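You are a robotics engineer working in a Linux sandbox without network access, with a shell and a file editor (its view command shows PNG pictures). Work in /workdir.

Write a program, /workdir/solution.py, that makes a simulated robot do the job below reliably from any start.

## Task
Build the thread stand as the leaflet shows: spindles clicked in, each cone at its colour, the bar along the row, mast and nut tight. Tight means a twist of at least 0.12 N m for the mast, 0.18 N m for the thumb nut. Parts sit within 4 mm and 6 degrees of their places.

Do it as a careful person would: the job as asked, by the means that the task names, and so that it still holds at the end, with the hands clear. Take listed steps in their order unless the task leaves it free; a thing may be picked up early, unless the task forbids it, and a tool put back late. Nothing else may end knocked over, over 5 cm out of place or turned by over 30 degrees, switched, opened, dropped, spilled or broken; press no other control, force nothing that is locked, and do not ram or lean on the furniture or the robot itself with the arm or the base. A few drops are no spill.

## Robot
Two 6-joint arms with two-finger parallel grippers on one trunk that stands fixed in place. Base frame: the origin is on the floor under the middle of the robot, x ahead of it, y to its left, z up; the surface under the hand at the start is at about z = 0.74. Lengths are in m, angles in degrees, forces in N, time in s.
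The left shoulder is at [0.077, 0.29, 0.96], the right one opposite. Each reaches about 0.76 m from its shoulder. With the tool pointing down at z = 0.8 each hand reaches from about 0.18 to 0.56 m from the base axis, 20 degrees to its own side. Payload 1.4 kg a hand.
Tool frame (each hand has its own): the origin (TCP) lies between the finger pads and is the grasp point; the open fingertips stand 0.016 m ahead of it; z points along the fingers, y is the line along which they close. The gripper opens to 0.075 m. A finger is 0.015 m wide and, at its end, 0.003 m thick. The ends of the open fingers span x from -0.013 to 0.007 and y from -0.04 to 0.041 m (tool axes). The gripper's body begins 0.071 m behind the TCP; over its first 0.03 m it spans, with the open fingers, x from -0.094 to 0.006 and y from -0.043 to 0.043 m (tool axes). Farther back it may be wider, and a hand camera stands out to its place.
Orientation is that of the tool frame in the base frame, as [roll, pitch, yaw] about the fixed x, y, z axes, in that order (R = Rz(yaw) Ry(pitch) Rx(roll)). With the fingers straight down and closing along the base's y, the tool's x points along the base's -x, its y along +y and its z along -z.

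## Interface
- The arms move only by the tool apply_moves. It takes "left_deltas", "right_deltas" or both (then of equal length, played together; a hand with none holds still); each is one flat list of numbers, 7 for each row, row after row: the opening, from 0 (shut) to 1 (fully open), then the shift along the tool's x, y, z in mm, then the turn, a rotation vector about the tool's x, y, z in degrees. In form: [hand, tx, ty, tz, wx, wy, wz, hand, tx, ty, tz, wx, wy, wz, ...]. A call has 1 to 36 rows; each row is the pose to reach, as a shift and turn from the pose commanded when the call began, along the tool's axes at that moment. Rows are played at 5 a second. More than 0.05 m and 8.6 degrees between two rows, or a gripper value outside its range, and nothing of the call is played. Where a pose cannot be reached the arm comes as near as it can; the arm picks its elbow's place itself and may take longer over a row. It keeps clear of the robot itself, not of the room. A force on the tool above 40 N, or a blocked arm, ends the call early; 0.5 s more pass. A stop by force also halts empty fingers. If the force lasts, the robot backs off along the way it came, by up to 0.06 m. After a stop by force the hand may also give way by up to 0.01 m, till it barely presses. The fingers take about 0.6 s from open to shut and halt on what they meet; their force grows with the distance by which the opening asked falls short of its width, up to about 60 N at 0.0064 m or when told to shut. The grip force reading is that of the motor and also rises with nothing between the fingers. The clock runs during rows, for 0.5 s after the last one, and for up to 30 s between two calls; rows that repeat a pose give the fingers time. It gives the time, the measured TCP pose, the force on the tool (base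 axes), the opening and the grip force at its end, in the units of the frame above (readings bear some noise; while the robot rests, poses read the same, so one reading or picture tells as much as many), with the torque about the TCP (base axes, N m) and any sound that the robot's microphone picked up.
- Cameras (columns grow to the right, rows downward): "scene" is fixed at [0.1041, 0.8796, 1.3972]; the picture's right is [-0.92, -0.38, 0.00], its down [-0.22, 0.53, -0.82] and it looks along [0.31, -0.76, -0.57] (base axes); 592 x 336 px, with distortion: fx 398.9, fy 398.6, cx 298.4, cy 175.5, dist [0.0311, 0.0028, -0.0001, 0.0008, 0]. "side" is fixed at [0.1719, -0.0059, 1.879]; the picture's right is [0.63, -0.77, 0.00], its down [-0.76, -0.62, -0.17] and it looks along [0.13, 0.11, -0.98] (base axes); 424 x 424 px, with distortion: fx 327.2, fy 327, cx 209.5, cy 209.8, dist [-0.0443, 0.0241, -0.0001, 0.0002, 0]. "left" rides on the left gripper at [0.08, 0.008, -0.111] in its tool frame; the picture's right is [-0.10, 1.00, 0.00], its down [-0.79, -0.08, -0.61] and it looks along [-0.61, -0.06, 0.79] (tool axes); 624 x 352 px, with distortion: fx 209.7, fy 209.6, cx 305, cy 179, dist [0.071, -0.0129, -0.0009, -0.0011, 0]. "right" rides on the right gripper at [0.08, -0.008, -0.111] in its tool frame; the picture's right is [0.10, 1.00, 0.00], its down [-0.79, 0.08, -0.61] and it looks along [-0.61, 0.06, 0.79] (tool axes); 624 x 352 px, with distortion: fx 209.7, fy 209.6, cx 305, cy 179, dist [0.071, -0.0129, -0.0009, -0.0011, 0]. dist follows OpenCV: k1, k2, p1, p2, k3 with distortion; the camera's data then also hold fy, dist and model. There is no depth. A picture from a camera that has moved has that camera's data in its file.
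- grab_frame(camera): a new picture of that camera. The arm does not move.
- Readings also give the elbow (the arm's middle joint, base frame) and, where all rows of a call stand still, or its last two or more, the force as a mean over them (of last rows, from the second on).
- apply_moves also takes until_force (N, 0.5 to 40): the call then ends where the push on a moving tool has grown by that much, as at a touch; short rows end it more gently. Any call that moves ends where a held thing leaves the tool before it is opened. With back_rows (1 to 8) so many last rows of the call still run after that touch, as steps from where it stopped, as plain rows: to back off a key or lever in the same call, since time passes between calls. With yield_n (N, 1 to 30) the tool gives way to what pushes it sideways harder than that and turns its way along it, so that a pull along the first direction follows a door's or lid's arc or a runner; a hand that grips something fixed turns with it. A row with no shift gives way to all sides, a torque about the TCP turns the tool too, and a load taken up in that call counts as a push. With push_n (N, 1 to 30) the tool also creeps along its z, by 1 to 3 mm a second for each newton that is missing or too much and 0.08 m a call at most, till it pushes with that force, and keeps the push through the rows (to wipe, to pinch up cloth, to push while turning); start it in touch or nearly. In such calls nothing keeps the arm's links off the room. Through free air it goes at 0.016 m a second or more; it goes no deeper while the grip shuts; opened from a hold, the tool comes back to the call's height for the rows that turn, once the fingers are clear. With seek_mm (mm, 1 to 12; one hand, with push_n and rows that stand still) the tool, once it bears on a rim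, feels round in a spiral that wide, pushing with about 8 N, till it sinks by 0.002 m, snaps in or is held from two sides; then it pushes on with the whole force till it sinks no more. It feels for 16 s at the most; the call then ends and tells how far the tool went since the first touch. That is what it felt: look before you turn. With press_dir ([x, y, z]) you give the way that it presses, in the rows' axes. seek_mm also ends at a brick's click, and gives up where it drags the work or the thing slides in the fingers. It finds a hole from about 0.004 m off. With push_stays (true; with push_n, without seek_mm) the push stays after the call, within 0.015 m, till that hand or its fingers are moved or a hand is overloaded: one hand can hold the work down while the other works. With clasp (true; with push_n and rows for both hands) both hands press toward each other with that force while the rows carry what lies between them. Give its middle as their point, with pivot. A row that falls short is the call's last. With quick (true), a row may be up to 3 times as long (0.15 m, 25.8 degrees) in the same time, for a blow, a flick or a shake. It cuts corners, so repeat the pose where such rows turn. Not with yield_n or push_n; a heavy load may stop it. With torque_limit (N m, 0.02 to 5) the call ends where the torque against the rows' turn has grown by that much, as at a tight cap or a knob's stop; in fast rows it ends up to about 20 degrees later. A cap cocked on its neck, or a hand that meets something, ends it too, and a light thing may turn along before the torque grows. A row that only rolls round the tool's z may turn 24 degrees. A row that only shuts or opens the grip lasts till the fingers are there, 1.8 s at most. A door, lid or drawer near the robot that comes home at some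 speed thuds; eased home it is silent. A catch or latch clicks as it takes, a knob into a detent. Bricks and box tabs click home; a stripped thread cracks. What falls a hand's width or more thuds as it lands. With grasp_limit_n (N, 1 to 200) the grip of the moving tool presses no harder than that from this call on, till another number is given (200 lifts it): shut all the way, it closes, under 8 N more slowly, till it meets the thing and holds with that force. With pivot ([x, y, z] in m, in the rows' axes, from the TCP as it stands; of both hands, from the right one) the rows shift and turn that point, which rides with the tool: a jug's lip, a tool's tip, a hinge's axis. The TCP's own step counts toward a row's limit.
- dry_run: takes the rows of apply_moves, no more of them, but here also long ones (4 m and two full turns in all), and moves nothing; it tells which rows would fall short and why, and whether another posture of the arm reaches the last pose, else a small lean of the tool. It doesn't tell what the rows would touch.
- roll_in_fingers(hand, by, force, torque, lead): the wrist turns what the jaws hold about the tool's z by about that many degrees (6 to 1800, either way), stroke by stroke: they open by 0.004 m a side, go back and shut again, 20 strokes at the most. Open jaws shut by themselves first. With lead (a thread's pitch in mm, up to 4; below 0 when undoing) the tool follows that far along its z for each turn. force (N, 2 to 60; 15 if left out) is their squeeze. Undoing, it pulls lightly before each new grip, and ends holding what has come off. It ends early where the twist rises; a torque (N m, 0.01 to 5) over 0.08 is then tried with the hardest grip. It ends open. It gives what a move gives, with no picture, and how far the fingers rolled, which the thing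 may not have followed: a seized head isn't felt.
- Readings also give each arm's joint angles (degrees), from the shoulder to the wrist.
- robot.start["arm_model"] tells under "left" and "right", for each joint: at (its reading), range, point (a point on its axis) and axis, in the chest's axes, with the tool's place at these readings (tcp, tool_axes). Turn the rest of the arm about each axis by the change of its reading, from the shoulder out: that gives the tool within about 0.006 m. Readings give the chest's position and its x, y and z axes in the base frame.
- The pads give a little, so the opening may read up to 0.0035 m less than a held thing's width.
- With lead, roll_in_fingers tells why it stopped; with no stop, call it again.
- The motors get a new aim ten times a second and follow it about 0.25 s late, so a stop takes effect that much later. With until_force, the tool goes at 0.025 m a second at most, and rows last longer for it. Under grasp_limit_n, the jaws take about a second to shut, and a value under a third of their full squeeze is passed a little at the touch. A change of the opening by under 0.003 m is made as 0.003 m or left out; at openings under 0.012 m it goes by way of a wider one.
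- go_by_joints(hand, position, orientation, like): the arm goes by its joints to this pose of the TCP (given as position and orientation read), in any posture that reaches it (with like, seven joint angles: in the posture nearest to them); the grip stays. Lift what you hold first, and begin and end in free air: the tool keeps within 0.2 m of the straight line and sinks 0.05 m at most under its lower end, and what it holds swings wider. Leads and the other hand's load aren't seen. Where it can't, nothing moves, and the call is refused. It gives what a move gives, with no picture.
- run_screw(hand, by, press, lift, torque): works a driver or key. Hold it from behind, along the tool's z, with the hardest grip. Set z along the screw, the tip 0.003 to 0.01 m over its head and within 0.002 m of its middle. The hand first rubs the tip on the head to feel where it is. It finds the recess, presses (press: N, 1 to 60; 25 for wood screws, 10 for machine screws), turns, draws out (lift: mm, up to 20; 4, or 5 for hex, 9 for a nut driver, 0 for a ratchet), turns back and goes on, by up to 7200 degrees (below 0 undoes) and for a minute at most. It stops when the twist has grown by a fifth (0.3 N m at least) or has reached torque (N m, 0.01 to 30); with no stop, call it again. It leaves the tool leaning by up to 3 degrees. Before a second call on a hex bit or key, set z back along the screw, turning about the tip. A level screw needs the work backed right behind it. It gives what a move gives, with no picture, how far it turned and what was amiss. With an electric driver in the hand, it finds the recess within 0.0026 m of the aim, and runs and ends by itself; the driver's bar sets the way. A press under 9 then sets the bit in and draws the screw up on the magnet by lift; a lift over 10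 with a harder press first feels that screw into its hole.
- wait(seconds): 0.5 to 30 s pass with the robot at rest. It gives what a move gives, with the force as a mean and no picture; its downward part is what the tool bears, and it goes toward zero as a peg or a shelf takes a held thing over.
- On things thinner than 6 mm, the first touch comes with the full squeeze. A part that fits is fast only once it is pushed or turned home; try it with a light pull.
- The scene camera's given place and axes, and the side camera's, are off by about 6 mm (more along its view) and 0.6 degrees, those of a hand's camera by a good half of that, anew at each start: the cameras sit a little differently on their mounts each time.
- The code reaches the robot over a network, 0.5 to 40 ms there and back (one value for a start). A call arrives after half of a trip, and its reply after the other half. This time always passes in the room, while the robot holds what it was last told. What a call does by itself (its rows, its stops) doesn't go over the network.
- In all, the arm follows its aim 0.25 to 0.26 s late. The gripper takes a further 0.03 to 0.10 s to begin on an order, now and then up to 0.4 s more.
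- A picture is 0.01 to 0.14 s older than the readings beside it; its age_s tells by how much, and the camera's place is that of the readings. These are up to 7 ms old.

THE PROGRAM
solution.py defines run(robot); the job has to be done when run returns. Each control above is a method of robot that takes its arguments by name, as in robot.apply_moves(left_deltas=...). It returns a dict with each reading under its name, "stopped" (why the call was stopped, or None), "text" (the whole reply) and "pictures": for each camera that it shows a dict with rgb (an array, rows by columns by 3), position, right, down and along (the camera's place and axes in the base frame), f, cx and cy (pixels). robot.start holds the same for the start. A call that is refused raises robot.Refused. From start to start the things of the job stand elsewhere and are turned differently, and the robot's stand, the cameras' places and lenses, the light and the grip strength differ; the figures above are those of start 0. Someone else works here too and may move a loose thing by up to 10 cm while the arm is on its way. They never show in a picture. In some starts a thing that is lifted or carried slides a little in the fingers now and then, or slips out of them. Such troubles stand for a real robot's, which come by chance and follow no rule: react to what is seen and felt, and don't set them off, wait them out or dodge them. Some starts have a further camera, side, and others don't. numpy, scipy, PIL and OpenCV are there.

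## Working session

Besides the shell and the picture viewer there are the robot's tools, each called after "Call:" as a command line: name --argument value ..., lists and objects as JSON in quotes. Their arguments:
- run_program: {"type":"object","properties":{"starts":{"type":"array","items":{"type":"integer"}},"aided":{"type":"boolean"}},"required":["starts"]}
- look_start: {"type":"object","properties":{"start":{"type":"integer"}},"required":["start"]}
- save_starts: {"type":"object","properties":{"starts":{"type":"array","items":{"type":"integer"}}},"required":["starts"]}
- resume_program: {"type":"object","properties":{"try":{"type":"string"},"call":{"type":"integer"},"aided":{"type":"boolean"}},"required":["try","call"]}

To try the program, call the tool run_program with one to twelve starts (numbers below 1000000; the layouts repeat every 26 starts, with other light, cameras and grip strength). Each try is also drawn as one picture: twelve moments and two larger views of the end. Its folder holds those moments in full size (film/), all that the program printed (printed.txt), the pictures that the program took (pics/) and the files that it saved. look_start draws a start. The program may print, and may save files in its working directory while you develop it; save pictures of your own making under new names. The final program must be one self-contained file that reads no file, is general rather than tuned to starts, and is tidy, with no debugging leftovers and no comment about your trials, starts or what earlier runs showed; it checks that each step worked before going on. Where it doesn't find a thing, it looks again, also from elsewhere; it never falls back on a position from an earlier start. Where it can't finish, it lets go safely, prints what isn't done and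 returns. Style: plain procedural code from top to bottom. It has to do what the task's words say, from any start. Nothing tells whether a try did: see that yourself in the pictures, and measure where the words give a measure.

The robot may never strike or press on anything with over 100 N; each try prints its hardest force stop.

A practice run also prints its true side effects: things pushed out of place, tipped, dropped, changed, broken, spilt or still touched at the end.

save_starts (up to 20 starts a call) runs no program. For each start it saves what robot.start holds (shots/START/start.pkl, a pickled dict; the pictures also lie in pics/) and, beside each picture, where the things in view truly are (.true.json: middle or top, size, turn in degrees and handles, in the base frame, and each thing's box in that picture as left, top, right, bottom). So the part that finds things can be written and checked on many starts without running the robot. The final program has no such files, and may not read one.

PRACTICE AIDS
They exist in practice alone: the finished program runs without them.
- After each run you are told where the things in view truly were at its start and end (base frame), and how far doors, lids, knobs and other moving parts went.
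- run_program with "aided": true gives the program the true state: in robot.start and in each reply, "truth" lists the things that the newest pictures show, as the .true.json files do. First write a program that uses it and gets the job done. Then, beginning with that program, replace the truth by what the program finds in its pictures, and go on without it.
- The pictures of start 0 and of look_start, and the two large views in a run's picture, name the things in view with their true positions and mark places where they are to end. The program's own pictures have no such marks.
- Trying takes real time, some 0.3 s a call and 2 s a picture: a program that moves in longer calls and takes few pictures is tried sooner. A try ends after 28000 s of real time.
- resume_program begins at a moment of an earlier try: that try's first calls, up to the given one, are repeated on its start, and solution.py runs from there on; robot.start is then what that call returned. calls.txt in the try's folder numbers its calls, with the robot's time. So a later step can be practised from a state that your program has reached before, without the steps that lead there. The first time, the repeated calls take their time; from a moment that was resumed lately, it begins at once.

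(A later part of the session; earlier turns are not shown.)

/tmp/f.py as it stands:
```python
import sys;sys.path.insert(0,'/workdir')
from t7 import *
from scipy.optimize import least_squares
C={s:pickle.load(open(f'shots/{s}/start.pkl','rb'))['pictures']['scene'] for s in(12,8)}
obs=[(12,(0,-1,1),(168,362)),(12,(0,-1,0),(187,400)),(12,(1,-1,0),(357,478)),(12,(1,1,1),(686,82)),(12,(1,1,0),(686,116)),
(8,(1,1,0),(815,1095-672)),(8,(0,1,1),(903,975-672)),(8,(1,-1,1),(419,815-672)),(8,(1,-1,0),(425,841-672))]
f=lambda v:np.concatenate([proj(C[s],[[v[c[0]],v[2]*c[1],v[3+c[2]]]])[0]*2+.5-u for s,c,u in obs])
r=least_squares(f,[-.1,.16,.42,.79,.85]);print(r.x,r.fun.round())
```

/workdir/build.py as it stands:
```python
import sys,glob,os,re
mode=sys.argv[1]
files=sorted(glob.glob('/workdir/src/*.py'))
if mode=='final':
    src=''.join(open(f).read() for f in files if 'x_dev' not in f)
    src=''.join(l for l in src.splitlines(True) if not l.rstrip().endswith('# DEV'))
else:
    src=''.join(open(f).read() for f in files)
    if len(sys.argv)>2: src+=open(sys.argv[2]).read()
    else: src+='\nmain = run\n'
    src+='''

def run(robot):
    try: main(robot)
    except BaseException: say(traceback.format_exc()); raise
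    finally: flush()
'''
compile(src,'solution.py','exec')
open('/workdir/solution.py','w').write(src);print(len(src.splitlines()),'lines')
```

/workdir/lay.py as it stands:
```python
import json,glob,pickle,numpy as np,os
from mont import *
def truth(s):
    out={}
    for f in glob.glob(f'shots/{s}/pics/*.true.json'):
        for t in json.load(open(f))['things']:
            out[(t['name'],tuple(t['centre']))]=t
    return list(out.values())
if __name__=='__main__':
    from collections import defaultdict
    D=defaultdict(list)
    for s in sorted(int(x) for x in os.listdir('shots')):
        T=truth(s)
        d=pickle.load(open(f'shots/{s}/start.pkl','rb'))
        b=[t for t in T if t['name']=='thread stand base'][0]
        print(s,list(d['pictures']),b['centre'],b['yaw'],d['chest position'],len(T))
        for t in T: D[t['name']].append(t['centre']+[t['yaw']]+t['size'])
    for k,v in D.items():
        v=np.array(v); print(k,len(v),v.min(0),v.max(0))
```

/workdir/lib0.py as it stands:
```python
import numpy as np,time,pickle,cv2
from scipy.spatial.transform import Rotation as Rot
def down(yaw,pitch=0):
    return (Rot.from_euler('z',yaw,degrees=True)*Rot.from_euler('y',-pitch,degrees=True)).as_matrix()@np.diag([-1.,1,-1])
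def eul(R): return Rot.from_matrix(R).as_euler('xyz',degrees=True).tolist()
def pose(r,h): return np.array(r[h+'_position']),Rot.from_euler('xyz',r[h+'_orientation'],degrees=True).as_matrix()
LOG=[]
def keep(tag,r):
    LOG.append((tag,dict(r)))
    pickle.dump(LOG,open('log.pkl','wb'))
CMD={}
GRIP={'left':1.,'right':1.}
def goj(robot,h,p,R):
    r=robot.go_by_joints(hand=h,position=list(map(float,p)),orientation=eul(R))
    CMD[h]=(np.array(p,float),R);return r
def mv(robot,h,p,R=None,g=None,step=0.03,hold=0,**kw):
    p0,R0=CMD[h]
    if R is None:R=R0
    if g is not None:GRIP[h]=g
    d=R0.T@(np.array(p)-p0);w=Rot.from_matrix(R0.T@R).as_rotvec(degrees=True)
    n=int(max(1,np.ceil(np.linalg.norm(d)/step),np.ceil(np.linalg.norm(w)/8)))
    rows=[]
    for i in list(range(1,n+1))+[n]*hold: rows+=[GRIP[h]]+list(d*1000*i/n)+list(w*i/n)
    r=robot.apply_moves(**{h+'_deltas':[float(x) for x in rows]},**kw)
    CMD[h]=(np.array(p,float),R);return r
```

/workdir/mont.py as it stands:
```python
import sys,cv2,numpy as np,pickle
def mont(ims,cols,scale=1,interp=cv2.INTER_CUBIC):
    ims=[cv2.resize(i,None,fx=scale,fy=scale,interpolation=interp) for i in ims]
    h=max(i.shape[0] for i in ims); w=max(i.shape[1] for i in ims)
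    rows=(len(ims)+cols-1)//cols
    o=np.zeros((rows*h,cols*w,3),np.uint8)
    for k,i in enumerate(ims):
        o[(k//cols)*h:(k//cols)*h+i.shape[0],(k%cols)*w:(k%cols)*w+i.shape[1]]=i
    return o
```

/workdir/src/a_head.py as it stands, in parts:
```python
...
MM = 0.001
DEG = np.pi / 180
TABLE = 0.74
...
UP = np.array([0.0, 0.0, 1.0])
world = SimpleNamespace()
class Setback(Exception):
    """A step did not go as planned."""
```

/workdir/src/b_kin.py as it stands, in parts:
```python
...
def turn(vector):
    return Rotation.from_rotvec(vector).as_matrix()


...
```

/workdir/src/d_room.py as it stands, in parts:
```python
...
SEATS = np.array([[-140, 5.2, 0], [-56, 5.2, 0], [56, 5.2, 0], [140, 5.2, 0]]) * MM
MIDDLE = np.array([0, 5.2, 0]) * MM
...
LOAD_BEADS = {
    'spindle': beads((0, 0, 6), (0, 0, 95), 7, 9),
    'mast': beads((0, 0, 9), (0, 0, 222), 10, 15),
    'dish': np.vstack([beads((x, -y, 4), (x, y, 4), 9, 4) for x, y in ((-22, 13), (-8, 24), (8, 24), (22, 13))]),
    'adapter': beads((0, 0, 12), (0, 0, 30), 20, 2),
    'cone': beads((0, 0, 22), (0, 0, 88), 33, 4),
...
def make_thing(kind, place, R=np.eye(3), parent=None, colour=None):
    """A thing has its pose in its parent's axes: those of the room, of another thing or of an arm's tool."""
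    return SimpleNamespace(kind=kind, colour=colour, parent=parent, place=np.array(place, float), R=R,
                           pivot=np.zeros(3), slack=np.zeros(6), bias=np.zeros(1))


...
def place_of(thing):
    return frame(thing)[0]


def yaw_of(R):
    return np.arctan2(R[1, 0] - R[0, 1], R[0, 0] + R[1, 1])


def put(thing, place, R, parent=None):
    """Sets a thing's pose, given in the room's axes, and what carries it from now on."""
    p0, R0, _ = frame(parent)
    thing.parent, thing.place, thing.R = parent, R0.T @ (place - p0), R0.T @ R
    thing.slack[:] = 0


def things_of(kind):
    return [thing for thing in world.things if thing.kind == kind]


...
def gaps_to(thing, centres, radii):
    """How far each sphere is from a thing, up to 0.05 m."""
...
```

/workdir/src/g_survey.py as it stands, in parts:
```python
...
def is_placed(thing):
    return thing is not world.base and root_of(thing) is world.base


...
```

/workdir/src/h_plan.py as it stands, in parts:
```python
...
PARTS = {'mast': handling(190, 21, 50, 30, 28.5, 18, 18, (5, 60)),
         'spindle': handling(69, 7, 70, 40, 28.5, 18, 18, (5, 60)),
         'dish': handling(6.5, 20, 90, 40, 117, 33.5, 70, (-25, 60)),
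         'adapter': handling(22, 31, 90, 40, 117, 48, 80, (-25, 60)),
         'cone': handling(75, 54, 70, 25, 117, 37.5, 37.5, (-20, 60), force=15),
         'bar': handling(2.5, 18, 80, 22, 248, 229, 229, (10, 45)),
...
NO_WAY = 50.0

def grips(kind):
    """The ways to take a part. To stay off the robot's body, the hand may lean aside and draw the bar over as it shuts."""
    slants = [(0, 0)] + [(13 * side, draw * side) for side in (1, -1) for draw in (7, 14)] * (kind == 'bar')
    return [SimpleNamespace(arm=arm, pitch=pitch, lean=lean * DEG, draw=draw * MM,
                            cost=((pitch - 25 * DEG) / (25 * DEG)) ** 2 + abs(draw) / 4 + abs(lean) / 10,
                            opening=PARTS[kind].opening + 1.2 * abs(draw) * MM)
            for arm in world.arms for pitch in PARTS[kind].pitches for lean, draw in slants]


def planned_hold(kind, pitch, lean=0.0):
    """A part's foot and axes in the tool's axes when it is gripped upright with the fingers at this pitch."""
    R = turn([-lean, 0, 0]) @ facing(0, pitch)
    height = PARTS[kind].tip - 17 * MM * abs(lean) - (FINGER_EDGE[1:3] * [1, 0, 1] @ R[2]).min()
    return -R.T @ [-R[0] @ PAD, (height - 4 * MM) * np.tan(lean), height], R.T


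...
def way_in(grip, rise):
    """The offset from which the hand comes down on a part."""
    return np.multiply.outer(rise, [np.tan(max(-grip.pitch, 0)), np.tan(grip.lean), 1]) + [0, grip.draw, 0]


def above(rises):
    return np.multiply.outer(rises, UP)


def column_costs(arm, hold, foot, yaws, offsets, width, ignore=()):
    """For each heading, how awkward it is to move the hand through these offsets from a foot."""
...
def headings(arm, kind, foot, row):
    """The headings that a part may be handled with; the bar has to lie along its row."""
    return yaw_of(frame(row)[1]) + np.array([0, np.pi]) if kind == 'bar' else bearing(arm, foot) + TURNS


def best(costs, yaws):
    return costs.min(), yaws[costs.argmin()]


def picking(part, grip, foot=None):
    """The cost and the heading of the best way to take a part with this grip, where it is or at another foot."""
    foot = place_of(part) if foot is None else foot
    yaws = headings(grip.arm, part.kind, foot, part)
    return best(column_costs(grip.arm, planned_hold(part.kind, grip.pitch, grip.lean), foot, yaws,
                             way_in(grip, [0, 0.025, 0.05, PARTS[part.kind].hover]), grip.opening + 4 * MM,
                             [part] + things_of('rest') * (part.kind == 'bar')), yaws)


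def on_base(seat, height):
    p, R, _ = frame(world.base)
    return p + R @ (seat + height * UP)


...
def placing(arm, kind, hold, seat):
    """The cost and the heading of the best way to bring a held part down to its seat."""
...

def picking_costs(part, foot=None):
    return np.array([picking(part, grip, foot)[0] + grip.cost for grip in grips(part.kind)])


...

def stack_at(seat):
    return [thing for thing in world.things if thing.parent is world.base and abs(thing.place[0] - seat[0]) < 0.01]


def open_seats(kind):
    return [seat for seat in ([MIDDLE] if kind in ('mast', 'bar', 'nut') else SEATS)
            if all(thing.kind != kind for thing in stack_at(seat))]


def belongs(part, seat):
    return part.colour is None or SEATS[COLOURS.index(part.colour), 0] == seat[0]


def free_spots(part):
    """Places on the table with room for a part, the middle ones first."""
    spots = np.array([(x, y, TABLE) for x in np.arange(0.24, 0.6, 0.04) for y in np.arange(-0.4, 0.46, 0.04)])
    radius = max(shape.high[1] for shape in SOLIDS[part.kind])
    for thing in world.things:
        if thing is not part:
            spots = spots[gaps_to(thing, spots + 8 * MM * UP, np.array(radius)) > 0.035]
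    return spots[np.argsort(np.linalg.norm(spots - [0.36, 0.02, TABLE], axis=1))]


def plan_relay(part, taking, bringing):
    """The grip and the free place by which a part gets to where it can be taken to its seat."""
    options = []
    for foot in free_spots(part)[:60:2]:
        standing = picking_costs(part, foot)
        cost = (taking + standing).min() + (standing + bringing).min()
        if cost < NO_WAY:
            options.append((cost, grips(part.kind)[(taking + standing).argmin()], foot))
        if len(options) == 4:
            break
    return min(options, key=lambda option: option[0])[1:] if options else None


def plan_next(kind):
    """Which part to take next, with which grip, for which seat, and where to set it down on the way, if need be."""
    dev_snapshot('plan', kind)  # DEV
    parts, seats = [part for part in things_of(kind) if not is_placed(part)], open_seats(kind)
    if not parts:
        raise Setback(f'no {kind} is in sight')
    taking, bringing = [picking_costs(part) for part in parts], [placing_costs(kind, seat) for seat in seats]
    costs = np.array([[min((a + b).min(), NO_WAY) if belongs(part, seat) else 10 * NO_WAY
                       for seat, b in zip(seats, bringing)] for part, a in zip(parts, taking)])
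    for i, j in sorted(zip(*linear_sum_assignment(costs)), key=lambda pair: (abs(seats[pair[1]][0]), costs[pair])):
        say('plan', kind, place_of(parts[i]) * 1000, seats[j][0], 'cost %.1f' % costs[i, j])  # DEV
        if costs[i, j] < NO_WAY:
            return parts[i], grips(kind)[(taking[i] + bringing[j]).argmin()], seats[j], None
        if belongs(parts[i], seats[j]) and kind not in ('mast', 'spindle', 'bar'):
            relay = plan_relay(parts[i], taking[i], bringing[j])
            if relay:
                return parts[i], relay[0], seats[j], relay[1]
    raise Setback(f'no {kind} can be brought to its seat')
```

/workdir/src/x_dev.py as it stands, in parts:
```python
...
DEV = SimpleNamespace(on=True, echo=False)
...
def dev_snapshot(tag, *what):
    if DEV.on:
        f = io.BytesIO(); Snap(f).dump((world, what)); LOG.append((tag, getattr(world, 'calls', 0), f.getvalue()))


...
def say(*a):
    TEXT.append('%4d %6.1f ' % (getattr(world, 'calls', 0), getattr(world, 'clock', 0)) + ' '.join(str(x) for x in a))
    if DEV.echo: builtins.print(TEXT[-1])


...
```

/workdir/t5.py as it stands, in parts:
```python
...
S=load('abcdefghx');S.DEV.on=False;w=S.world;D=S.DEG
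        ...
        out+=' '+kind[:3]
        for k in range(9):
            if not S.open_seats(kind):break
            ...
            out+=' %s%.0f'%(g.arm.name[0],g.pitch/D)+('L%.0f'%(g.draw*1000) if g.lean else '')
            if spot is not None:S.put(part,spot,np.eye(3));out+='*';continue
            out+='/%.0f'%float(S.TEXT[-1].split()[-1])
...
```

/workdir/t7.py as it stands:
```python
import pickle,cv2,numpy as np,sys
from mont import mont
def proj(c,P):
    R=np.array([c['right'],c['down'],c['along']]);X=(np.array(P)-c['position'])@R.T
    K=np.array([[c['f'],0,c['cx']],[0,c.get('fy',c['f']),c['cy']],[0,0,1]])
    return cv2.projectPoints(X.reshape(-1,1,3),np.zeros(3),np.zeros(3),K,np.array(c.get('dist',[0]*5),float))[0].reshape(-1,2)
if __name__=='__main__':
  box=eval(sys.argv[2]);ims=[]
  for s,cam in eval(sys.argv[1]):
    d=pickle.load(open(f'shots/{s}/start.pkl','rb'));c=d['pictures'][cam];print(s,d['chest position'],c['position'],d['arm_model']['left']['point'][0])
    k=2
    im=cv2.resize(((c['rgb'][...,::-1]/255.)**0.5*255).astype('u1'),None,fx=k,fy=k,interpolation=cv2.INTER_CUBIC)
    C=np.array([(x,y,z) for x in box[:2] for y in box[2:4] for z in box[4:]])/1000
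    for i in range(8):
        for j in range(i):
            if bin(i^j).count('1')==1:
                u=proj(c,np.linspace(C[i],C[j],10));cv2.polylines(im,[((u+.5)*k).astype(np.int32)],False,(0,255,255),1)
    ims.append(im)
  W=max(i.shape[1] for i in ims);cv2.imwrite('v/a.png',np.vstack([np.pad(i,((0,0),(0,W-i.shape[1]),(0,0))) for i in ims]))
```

```bash
cd /workdir; python3 - <<'E'
p='src/h_plan.py';s=open(p).read()
a=s.index("def picking(part");b=s.index("def on_base")
s=s[:a]+'''def room_for(part, feet, yaws):
    """How far a part would be from all other things if it stood on each of these feet."""
    own = LOAD_BEADS[part.kind]
    centres = feet[:, None] + own[:, :3] @ turn(-above(yaws))
    return np.min([gaps_to(thing, centres, own[:, 3]).min(1) for thing in world.things if thing is not part], 0)


def picking(part, grip, spot=None):
    """The cost and the heading of the best way to take a part with this grip, where it is or at another spot."""
    grip = grip if spot is None else upright(grip)
    foot = place_of(spot or part)
    yaws = headings(grip.arm, part.kind, foot, spot or part)
    way = way_in(grip, [0, 0.025, 0.05, PARTS[part.kind].hover])
    costs = column_costs(grip.arm, planned_hold(part.kind, grip.pitch, grip.lean), foot, yaws, way, grip.opening + 4 * MM,
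                         [part] + things_of('rest') * (part.kind == 'bar' and spot is None))
    if way[:, :2].any():
        for offset in way[2:]:
            costs[room_for(part, foot + turn(above(yaws)) @ offset, yaws) < 3 * MM] = np.inf
    return best(costs, yaws)


'''+s[b:]
a=s.index("def grips(kind)");b=s.index("def planned_hold")
s=s[:a]+'''def make_grip(kind, arm, pitch, lean=0.0, draw=0.0):
    return SimpleNamespace(kind=kind, arm=arm, pitch=pitch, lean=lean, draw=draw, opening=PARTS[kind].opening + 1.2 * abs(draw),
                           cost=(pitch / (25 * DEG) - 1) ** 2 + abs(draw) / (8 * MM))


def upright(grip):
    return make_grip(grip.kind, grip.arm, grip.pitch)


def grips(kind):
    """The ways to take a part. To stay off the robot's body, the hand may lean aside and draw the bar over as it shuts."""
    slants = [(0, 0)] + [(13 * DEG * side, draw * MM * side) for side in (1, -1) for draw in (7, 14)] * (kind == 'bar')
    return [make_grip(kind, arm, pitch, *slant) for arm in world.arms for pitch in PARTS[kind].pitches for slant in slants]


'''+s[b:]
a=s.index("def picking_costs");b=s.index("def stack_at")
s=s[:a]+'''def picking_costs(part, spot=None):
    return np.array([picking(part, grip, spot)[0] + grip.cost for grip in grips(part.kind)])


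def placing_costs(kind, seat):
    return np.array([np.inf if grip.lean else placing(grip.arm, kind, planned_hold(kind, grip.pitch), seat)[0]
                     for grip in grips(kind)])


'''+s[b:]
a=s.index("def free_spots")
s=s[:a]+'''def free_spots(part):
    """Places on the table with room for a part, the middle ones first."""
    x, y, yaws = (values.ravel() for values in np.meshgrid(
        np.arange(0.24, 0.6, 0.05), np.arange(-0.4, 0.46, 0.05), np.array([0, 45, 90, 135] if part.kind == 'bar' else [0]) * DEG))
    feet = np.c_[x, y, np.full(len(x), TABLE)]
    ok = (room_for(part, feet, yaws) > 0.03) & (x - np.abs(np.cos(yaws)) * LOAD_BEADS[part.kind][-1, 0] > 0.2)
    return [make_thing(part.kind, feet[k], turn(yaws[k] * UP)) for k in np.argsort(np.hypot(x - 0.36, y)) if ok[k]]


def plan_relay(part, taking, bringing):
    """The grip and the free spot by which a part gets to where it can be taken to its seat."""
    options = []
    for spot in free_spots(part)[:40] * int(taking.min() < NO_WAY):
        standing = picking_costs(part, spot)
        cost = (taking + standing).min() + (standing + bringing).min()
        if cost < NO_WAY:
            options.append((cost, grips(part.kind)[(taking + standing).argmin()], spot))
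        if len(options) == 6:
            break
    return min(options, key=lambda option: option[0])[1:] if options else None


def plan_next(kind):
    """Which part to take next, with which grip, for which seat, and where to set it down on the way, if need be."""
    dev_snapshot('plan', kind)  # DEV
    parts, seats = [part for part in things_of(kind) if not is_placed(part)], open_seats(kind)
    if not parts:
        raise Setback(f'no {kind} is in sight')
    taking, bringing = [picking_costs(part) for part in parts], [placing_costs(kind, seat) for seat in seats]
    costs = np.array([[min((a + b).min(), NO_WAY) if belongs(part, seat) else 10 * NO_WAY
                       for seat, b in zip(seats, bringing)] for part, a in zip(parts, taking)])
    for i, j in sorted(zip(*linear_sum_assignment(costs)), key=lambda pair: (abs(seats[pair[1]][0]), costs[pair])):
        say('plan', kind, place_of(parts[i]) * 1000, seats[j][0], 'cost %.1f' % costs[i, j])  # DEV
        if costs[i, j] < NO_WAY:
            return parts[i], grips(kind)[(taking[i] + bringing[j]).argmin()], seats[j], None
        if belongs(parts[i], seats[j]) and kind not in ('mast', 'spindle'):
            relay = plan_relay(parts[i], taking[i], bringing[j])
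            if relay:
                return parts[i], relay[0], seats[j], relay[1]
    raise Setback(f'no {kind} can be brought to its seat')


def plan_bar_ahead(bar):
    """The grip and the spot to which to move the bar now, if the cones would leave no room to take it later."""
    taking, bringing = picking_costs(bar), placing_costs('bar', MIDDLE)
    present = world.things
    world.things = present + [make_thing('cone', seat + PARTS['cone'].seat * UP, parent=world.base) for seat in SEATS]
    relay = plan_relay(bar, taking, bringing) if (picking_costs(bar) + bringing).min() > 7 else None
    world.things = present
    return relay
'''
open(p,'w').write(s)
s=open('/workdir/t5.py').read()
s=s.replace("S.put(part,spot,np.eye(3))","S.put(part,spot.place,spot.R)").replace("        for k in range(9):","""        if kind=='cone':
            bar=S.things_of('bar')[0];r=S.plan_bar_ahead(bar)
            if r:g,spot=r;S.put(bar,spot.place,spot.R);out+=' [bar %s%.0f L%.0f to %s %.0f]'%(g.arm.name[0],g.pitch/D,g.draw*1000,spot.place[:2],S.yaw_of(spot.R)/D)
        for k in range(9):""")
open('/workdir/t5.py','w').write(s)
E
export OMP_NUM_THREADS=1 OPENBLAS_NUM_THREADS=1; (timeout 500 python3 t5.py "[8,19]" > /tmp/a.txt 2>&1 &  timeout 500 python3 t5.py "[12,15]" > /tmp/b.txt 2>&1; wait); cat /tmp/a.txt /tmp/b.txt
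```

```text
8  mas r30/0 spi r40/1 l40/1 r25/0 r30/0 dis r40/1 l45/3 r30/0 r25/0 ada l40/1 r45/3 l35/0 l15/1 con [bar l40 L7 to [0.59 0.05] 135] l60/5 l-20/6 l30/0 l35/4 bar l35/3 nut r25/1 126
19  mas r45/1 spi r40/1 l40/1 r30/0 l30/0 dis r40/1 l40/1 l25/0 r-15/3 ada r40/1 l40/1 l25/0 l25/0 con [bar r35 L-7 to [0.44 0.05] 90] l5/1 l5/2 l25/0 l25/0 bar r35/3 nut r40/3 117
12  mas r30/0 spi l40/1 r45/1 r20/0 r30/0 dis r40/1 r-20/5 r25/0 r25/0 ada l40/1 r40/1 l30/1 l15/0 con [bar l40 L7 to [0.59 0.05] 135] l40/2 l20/4 l25/0 l35/1 bar l35/3 nut r30/1 123
15  mas l35/1 spi r40/1 l40/1 r30/0 l25/0 dis r40/1 l40/1 r40/1 r-15/3 ada l35/1 r45/1 l20/0 l15/0 con [bar r25 L-7 to [ 0.44 -0.2 ] 0] l40/1 l10/1 l25/0 l25/0 bar r35/3 nut r40/2 115
```

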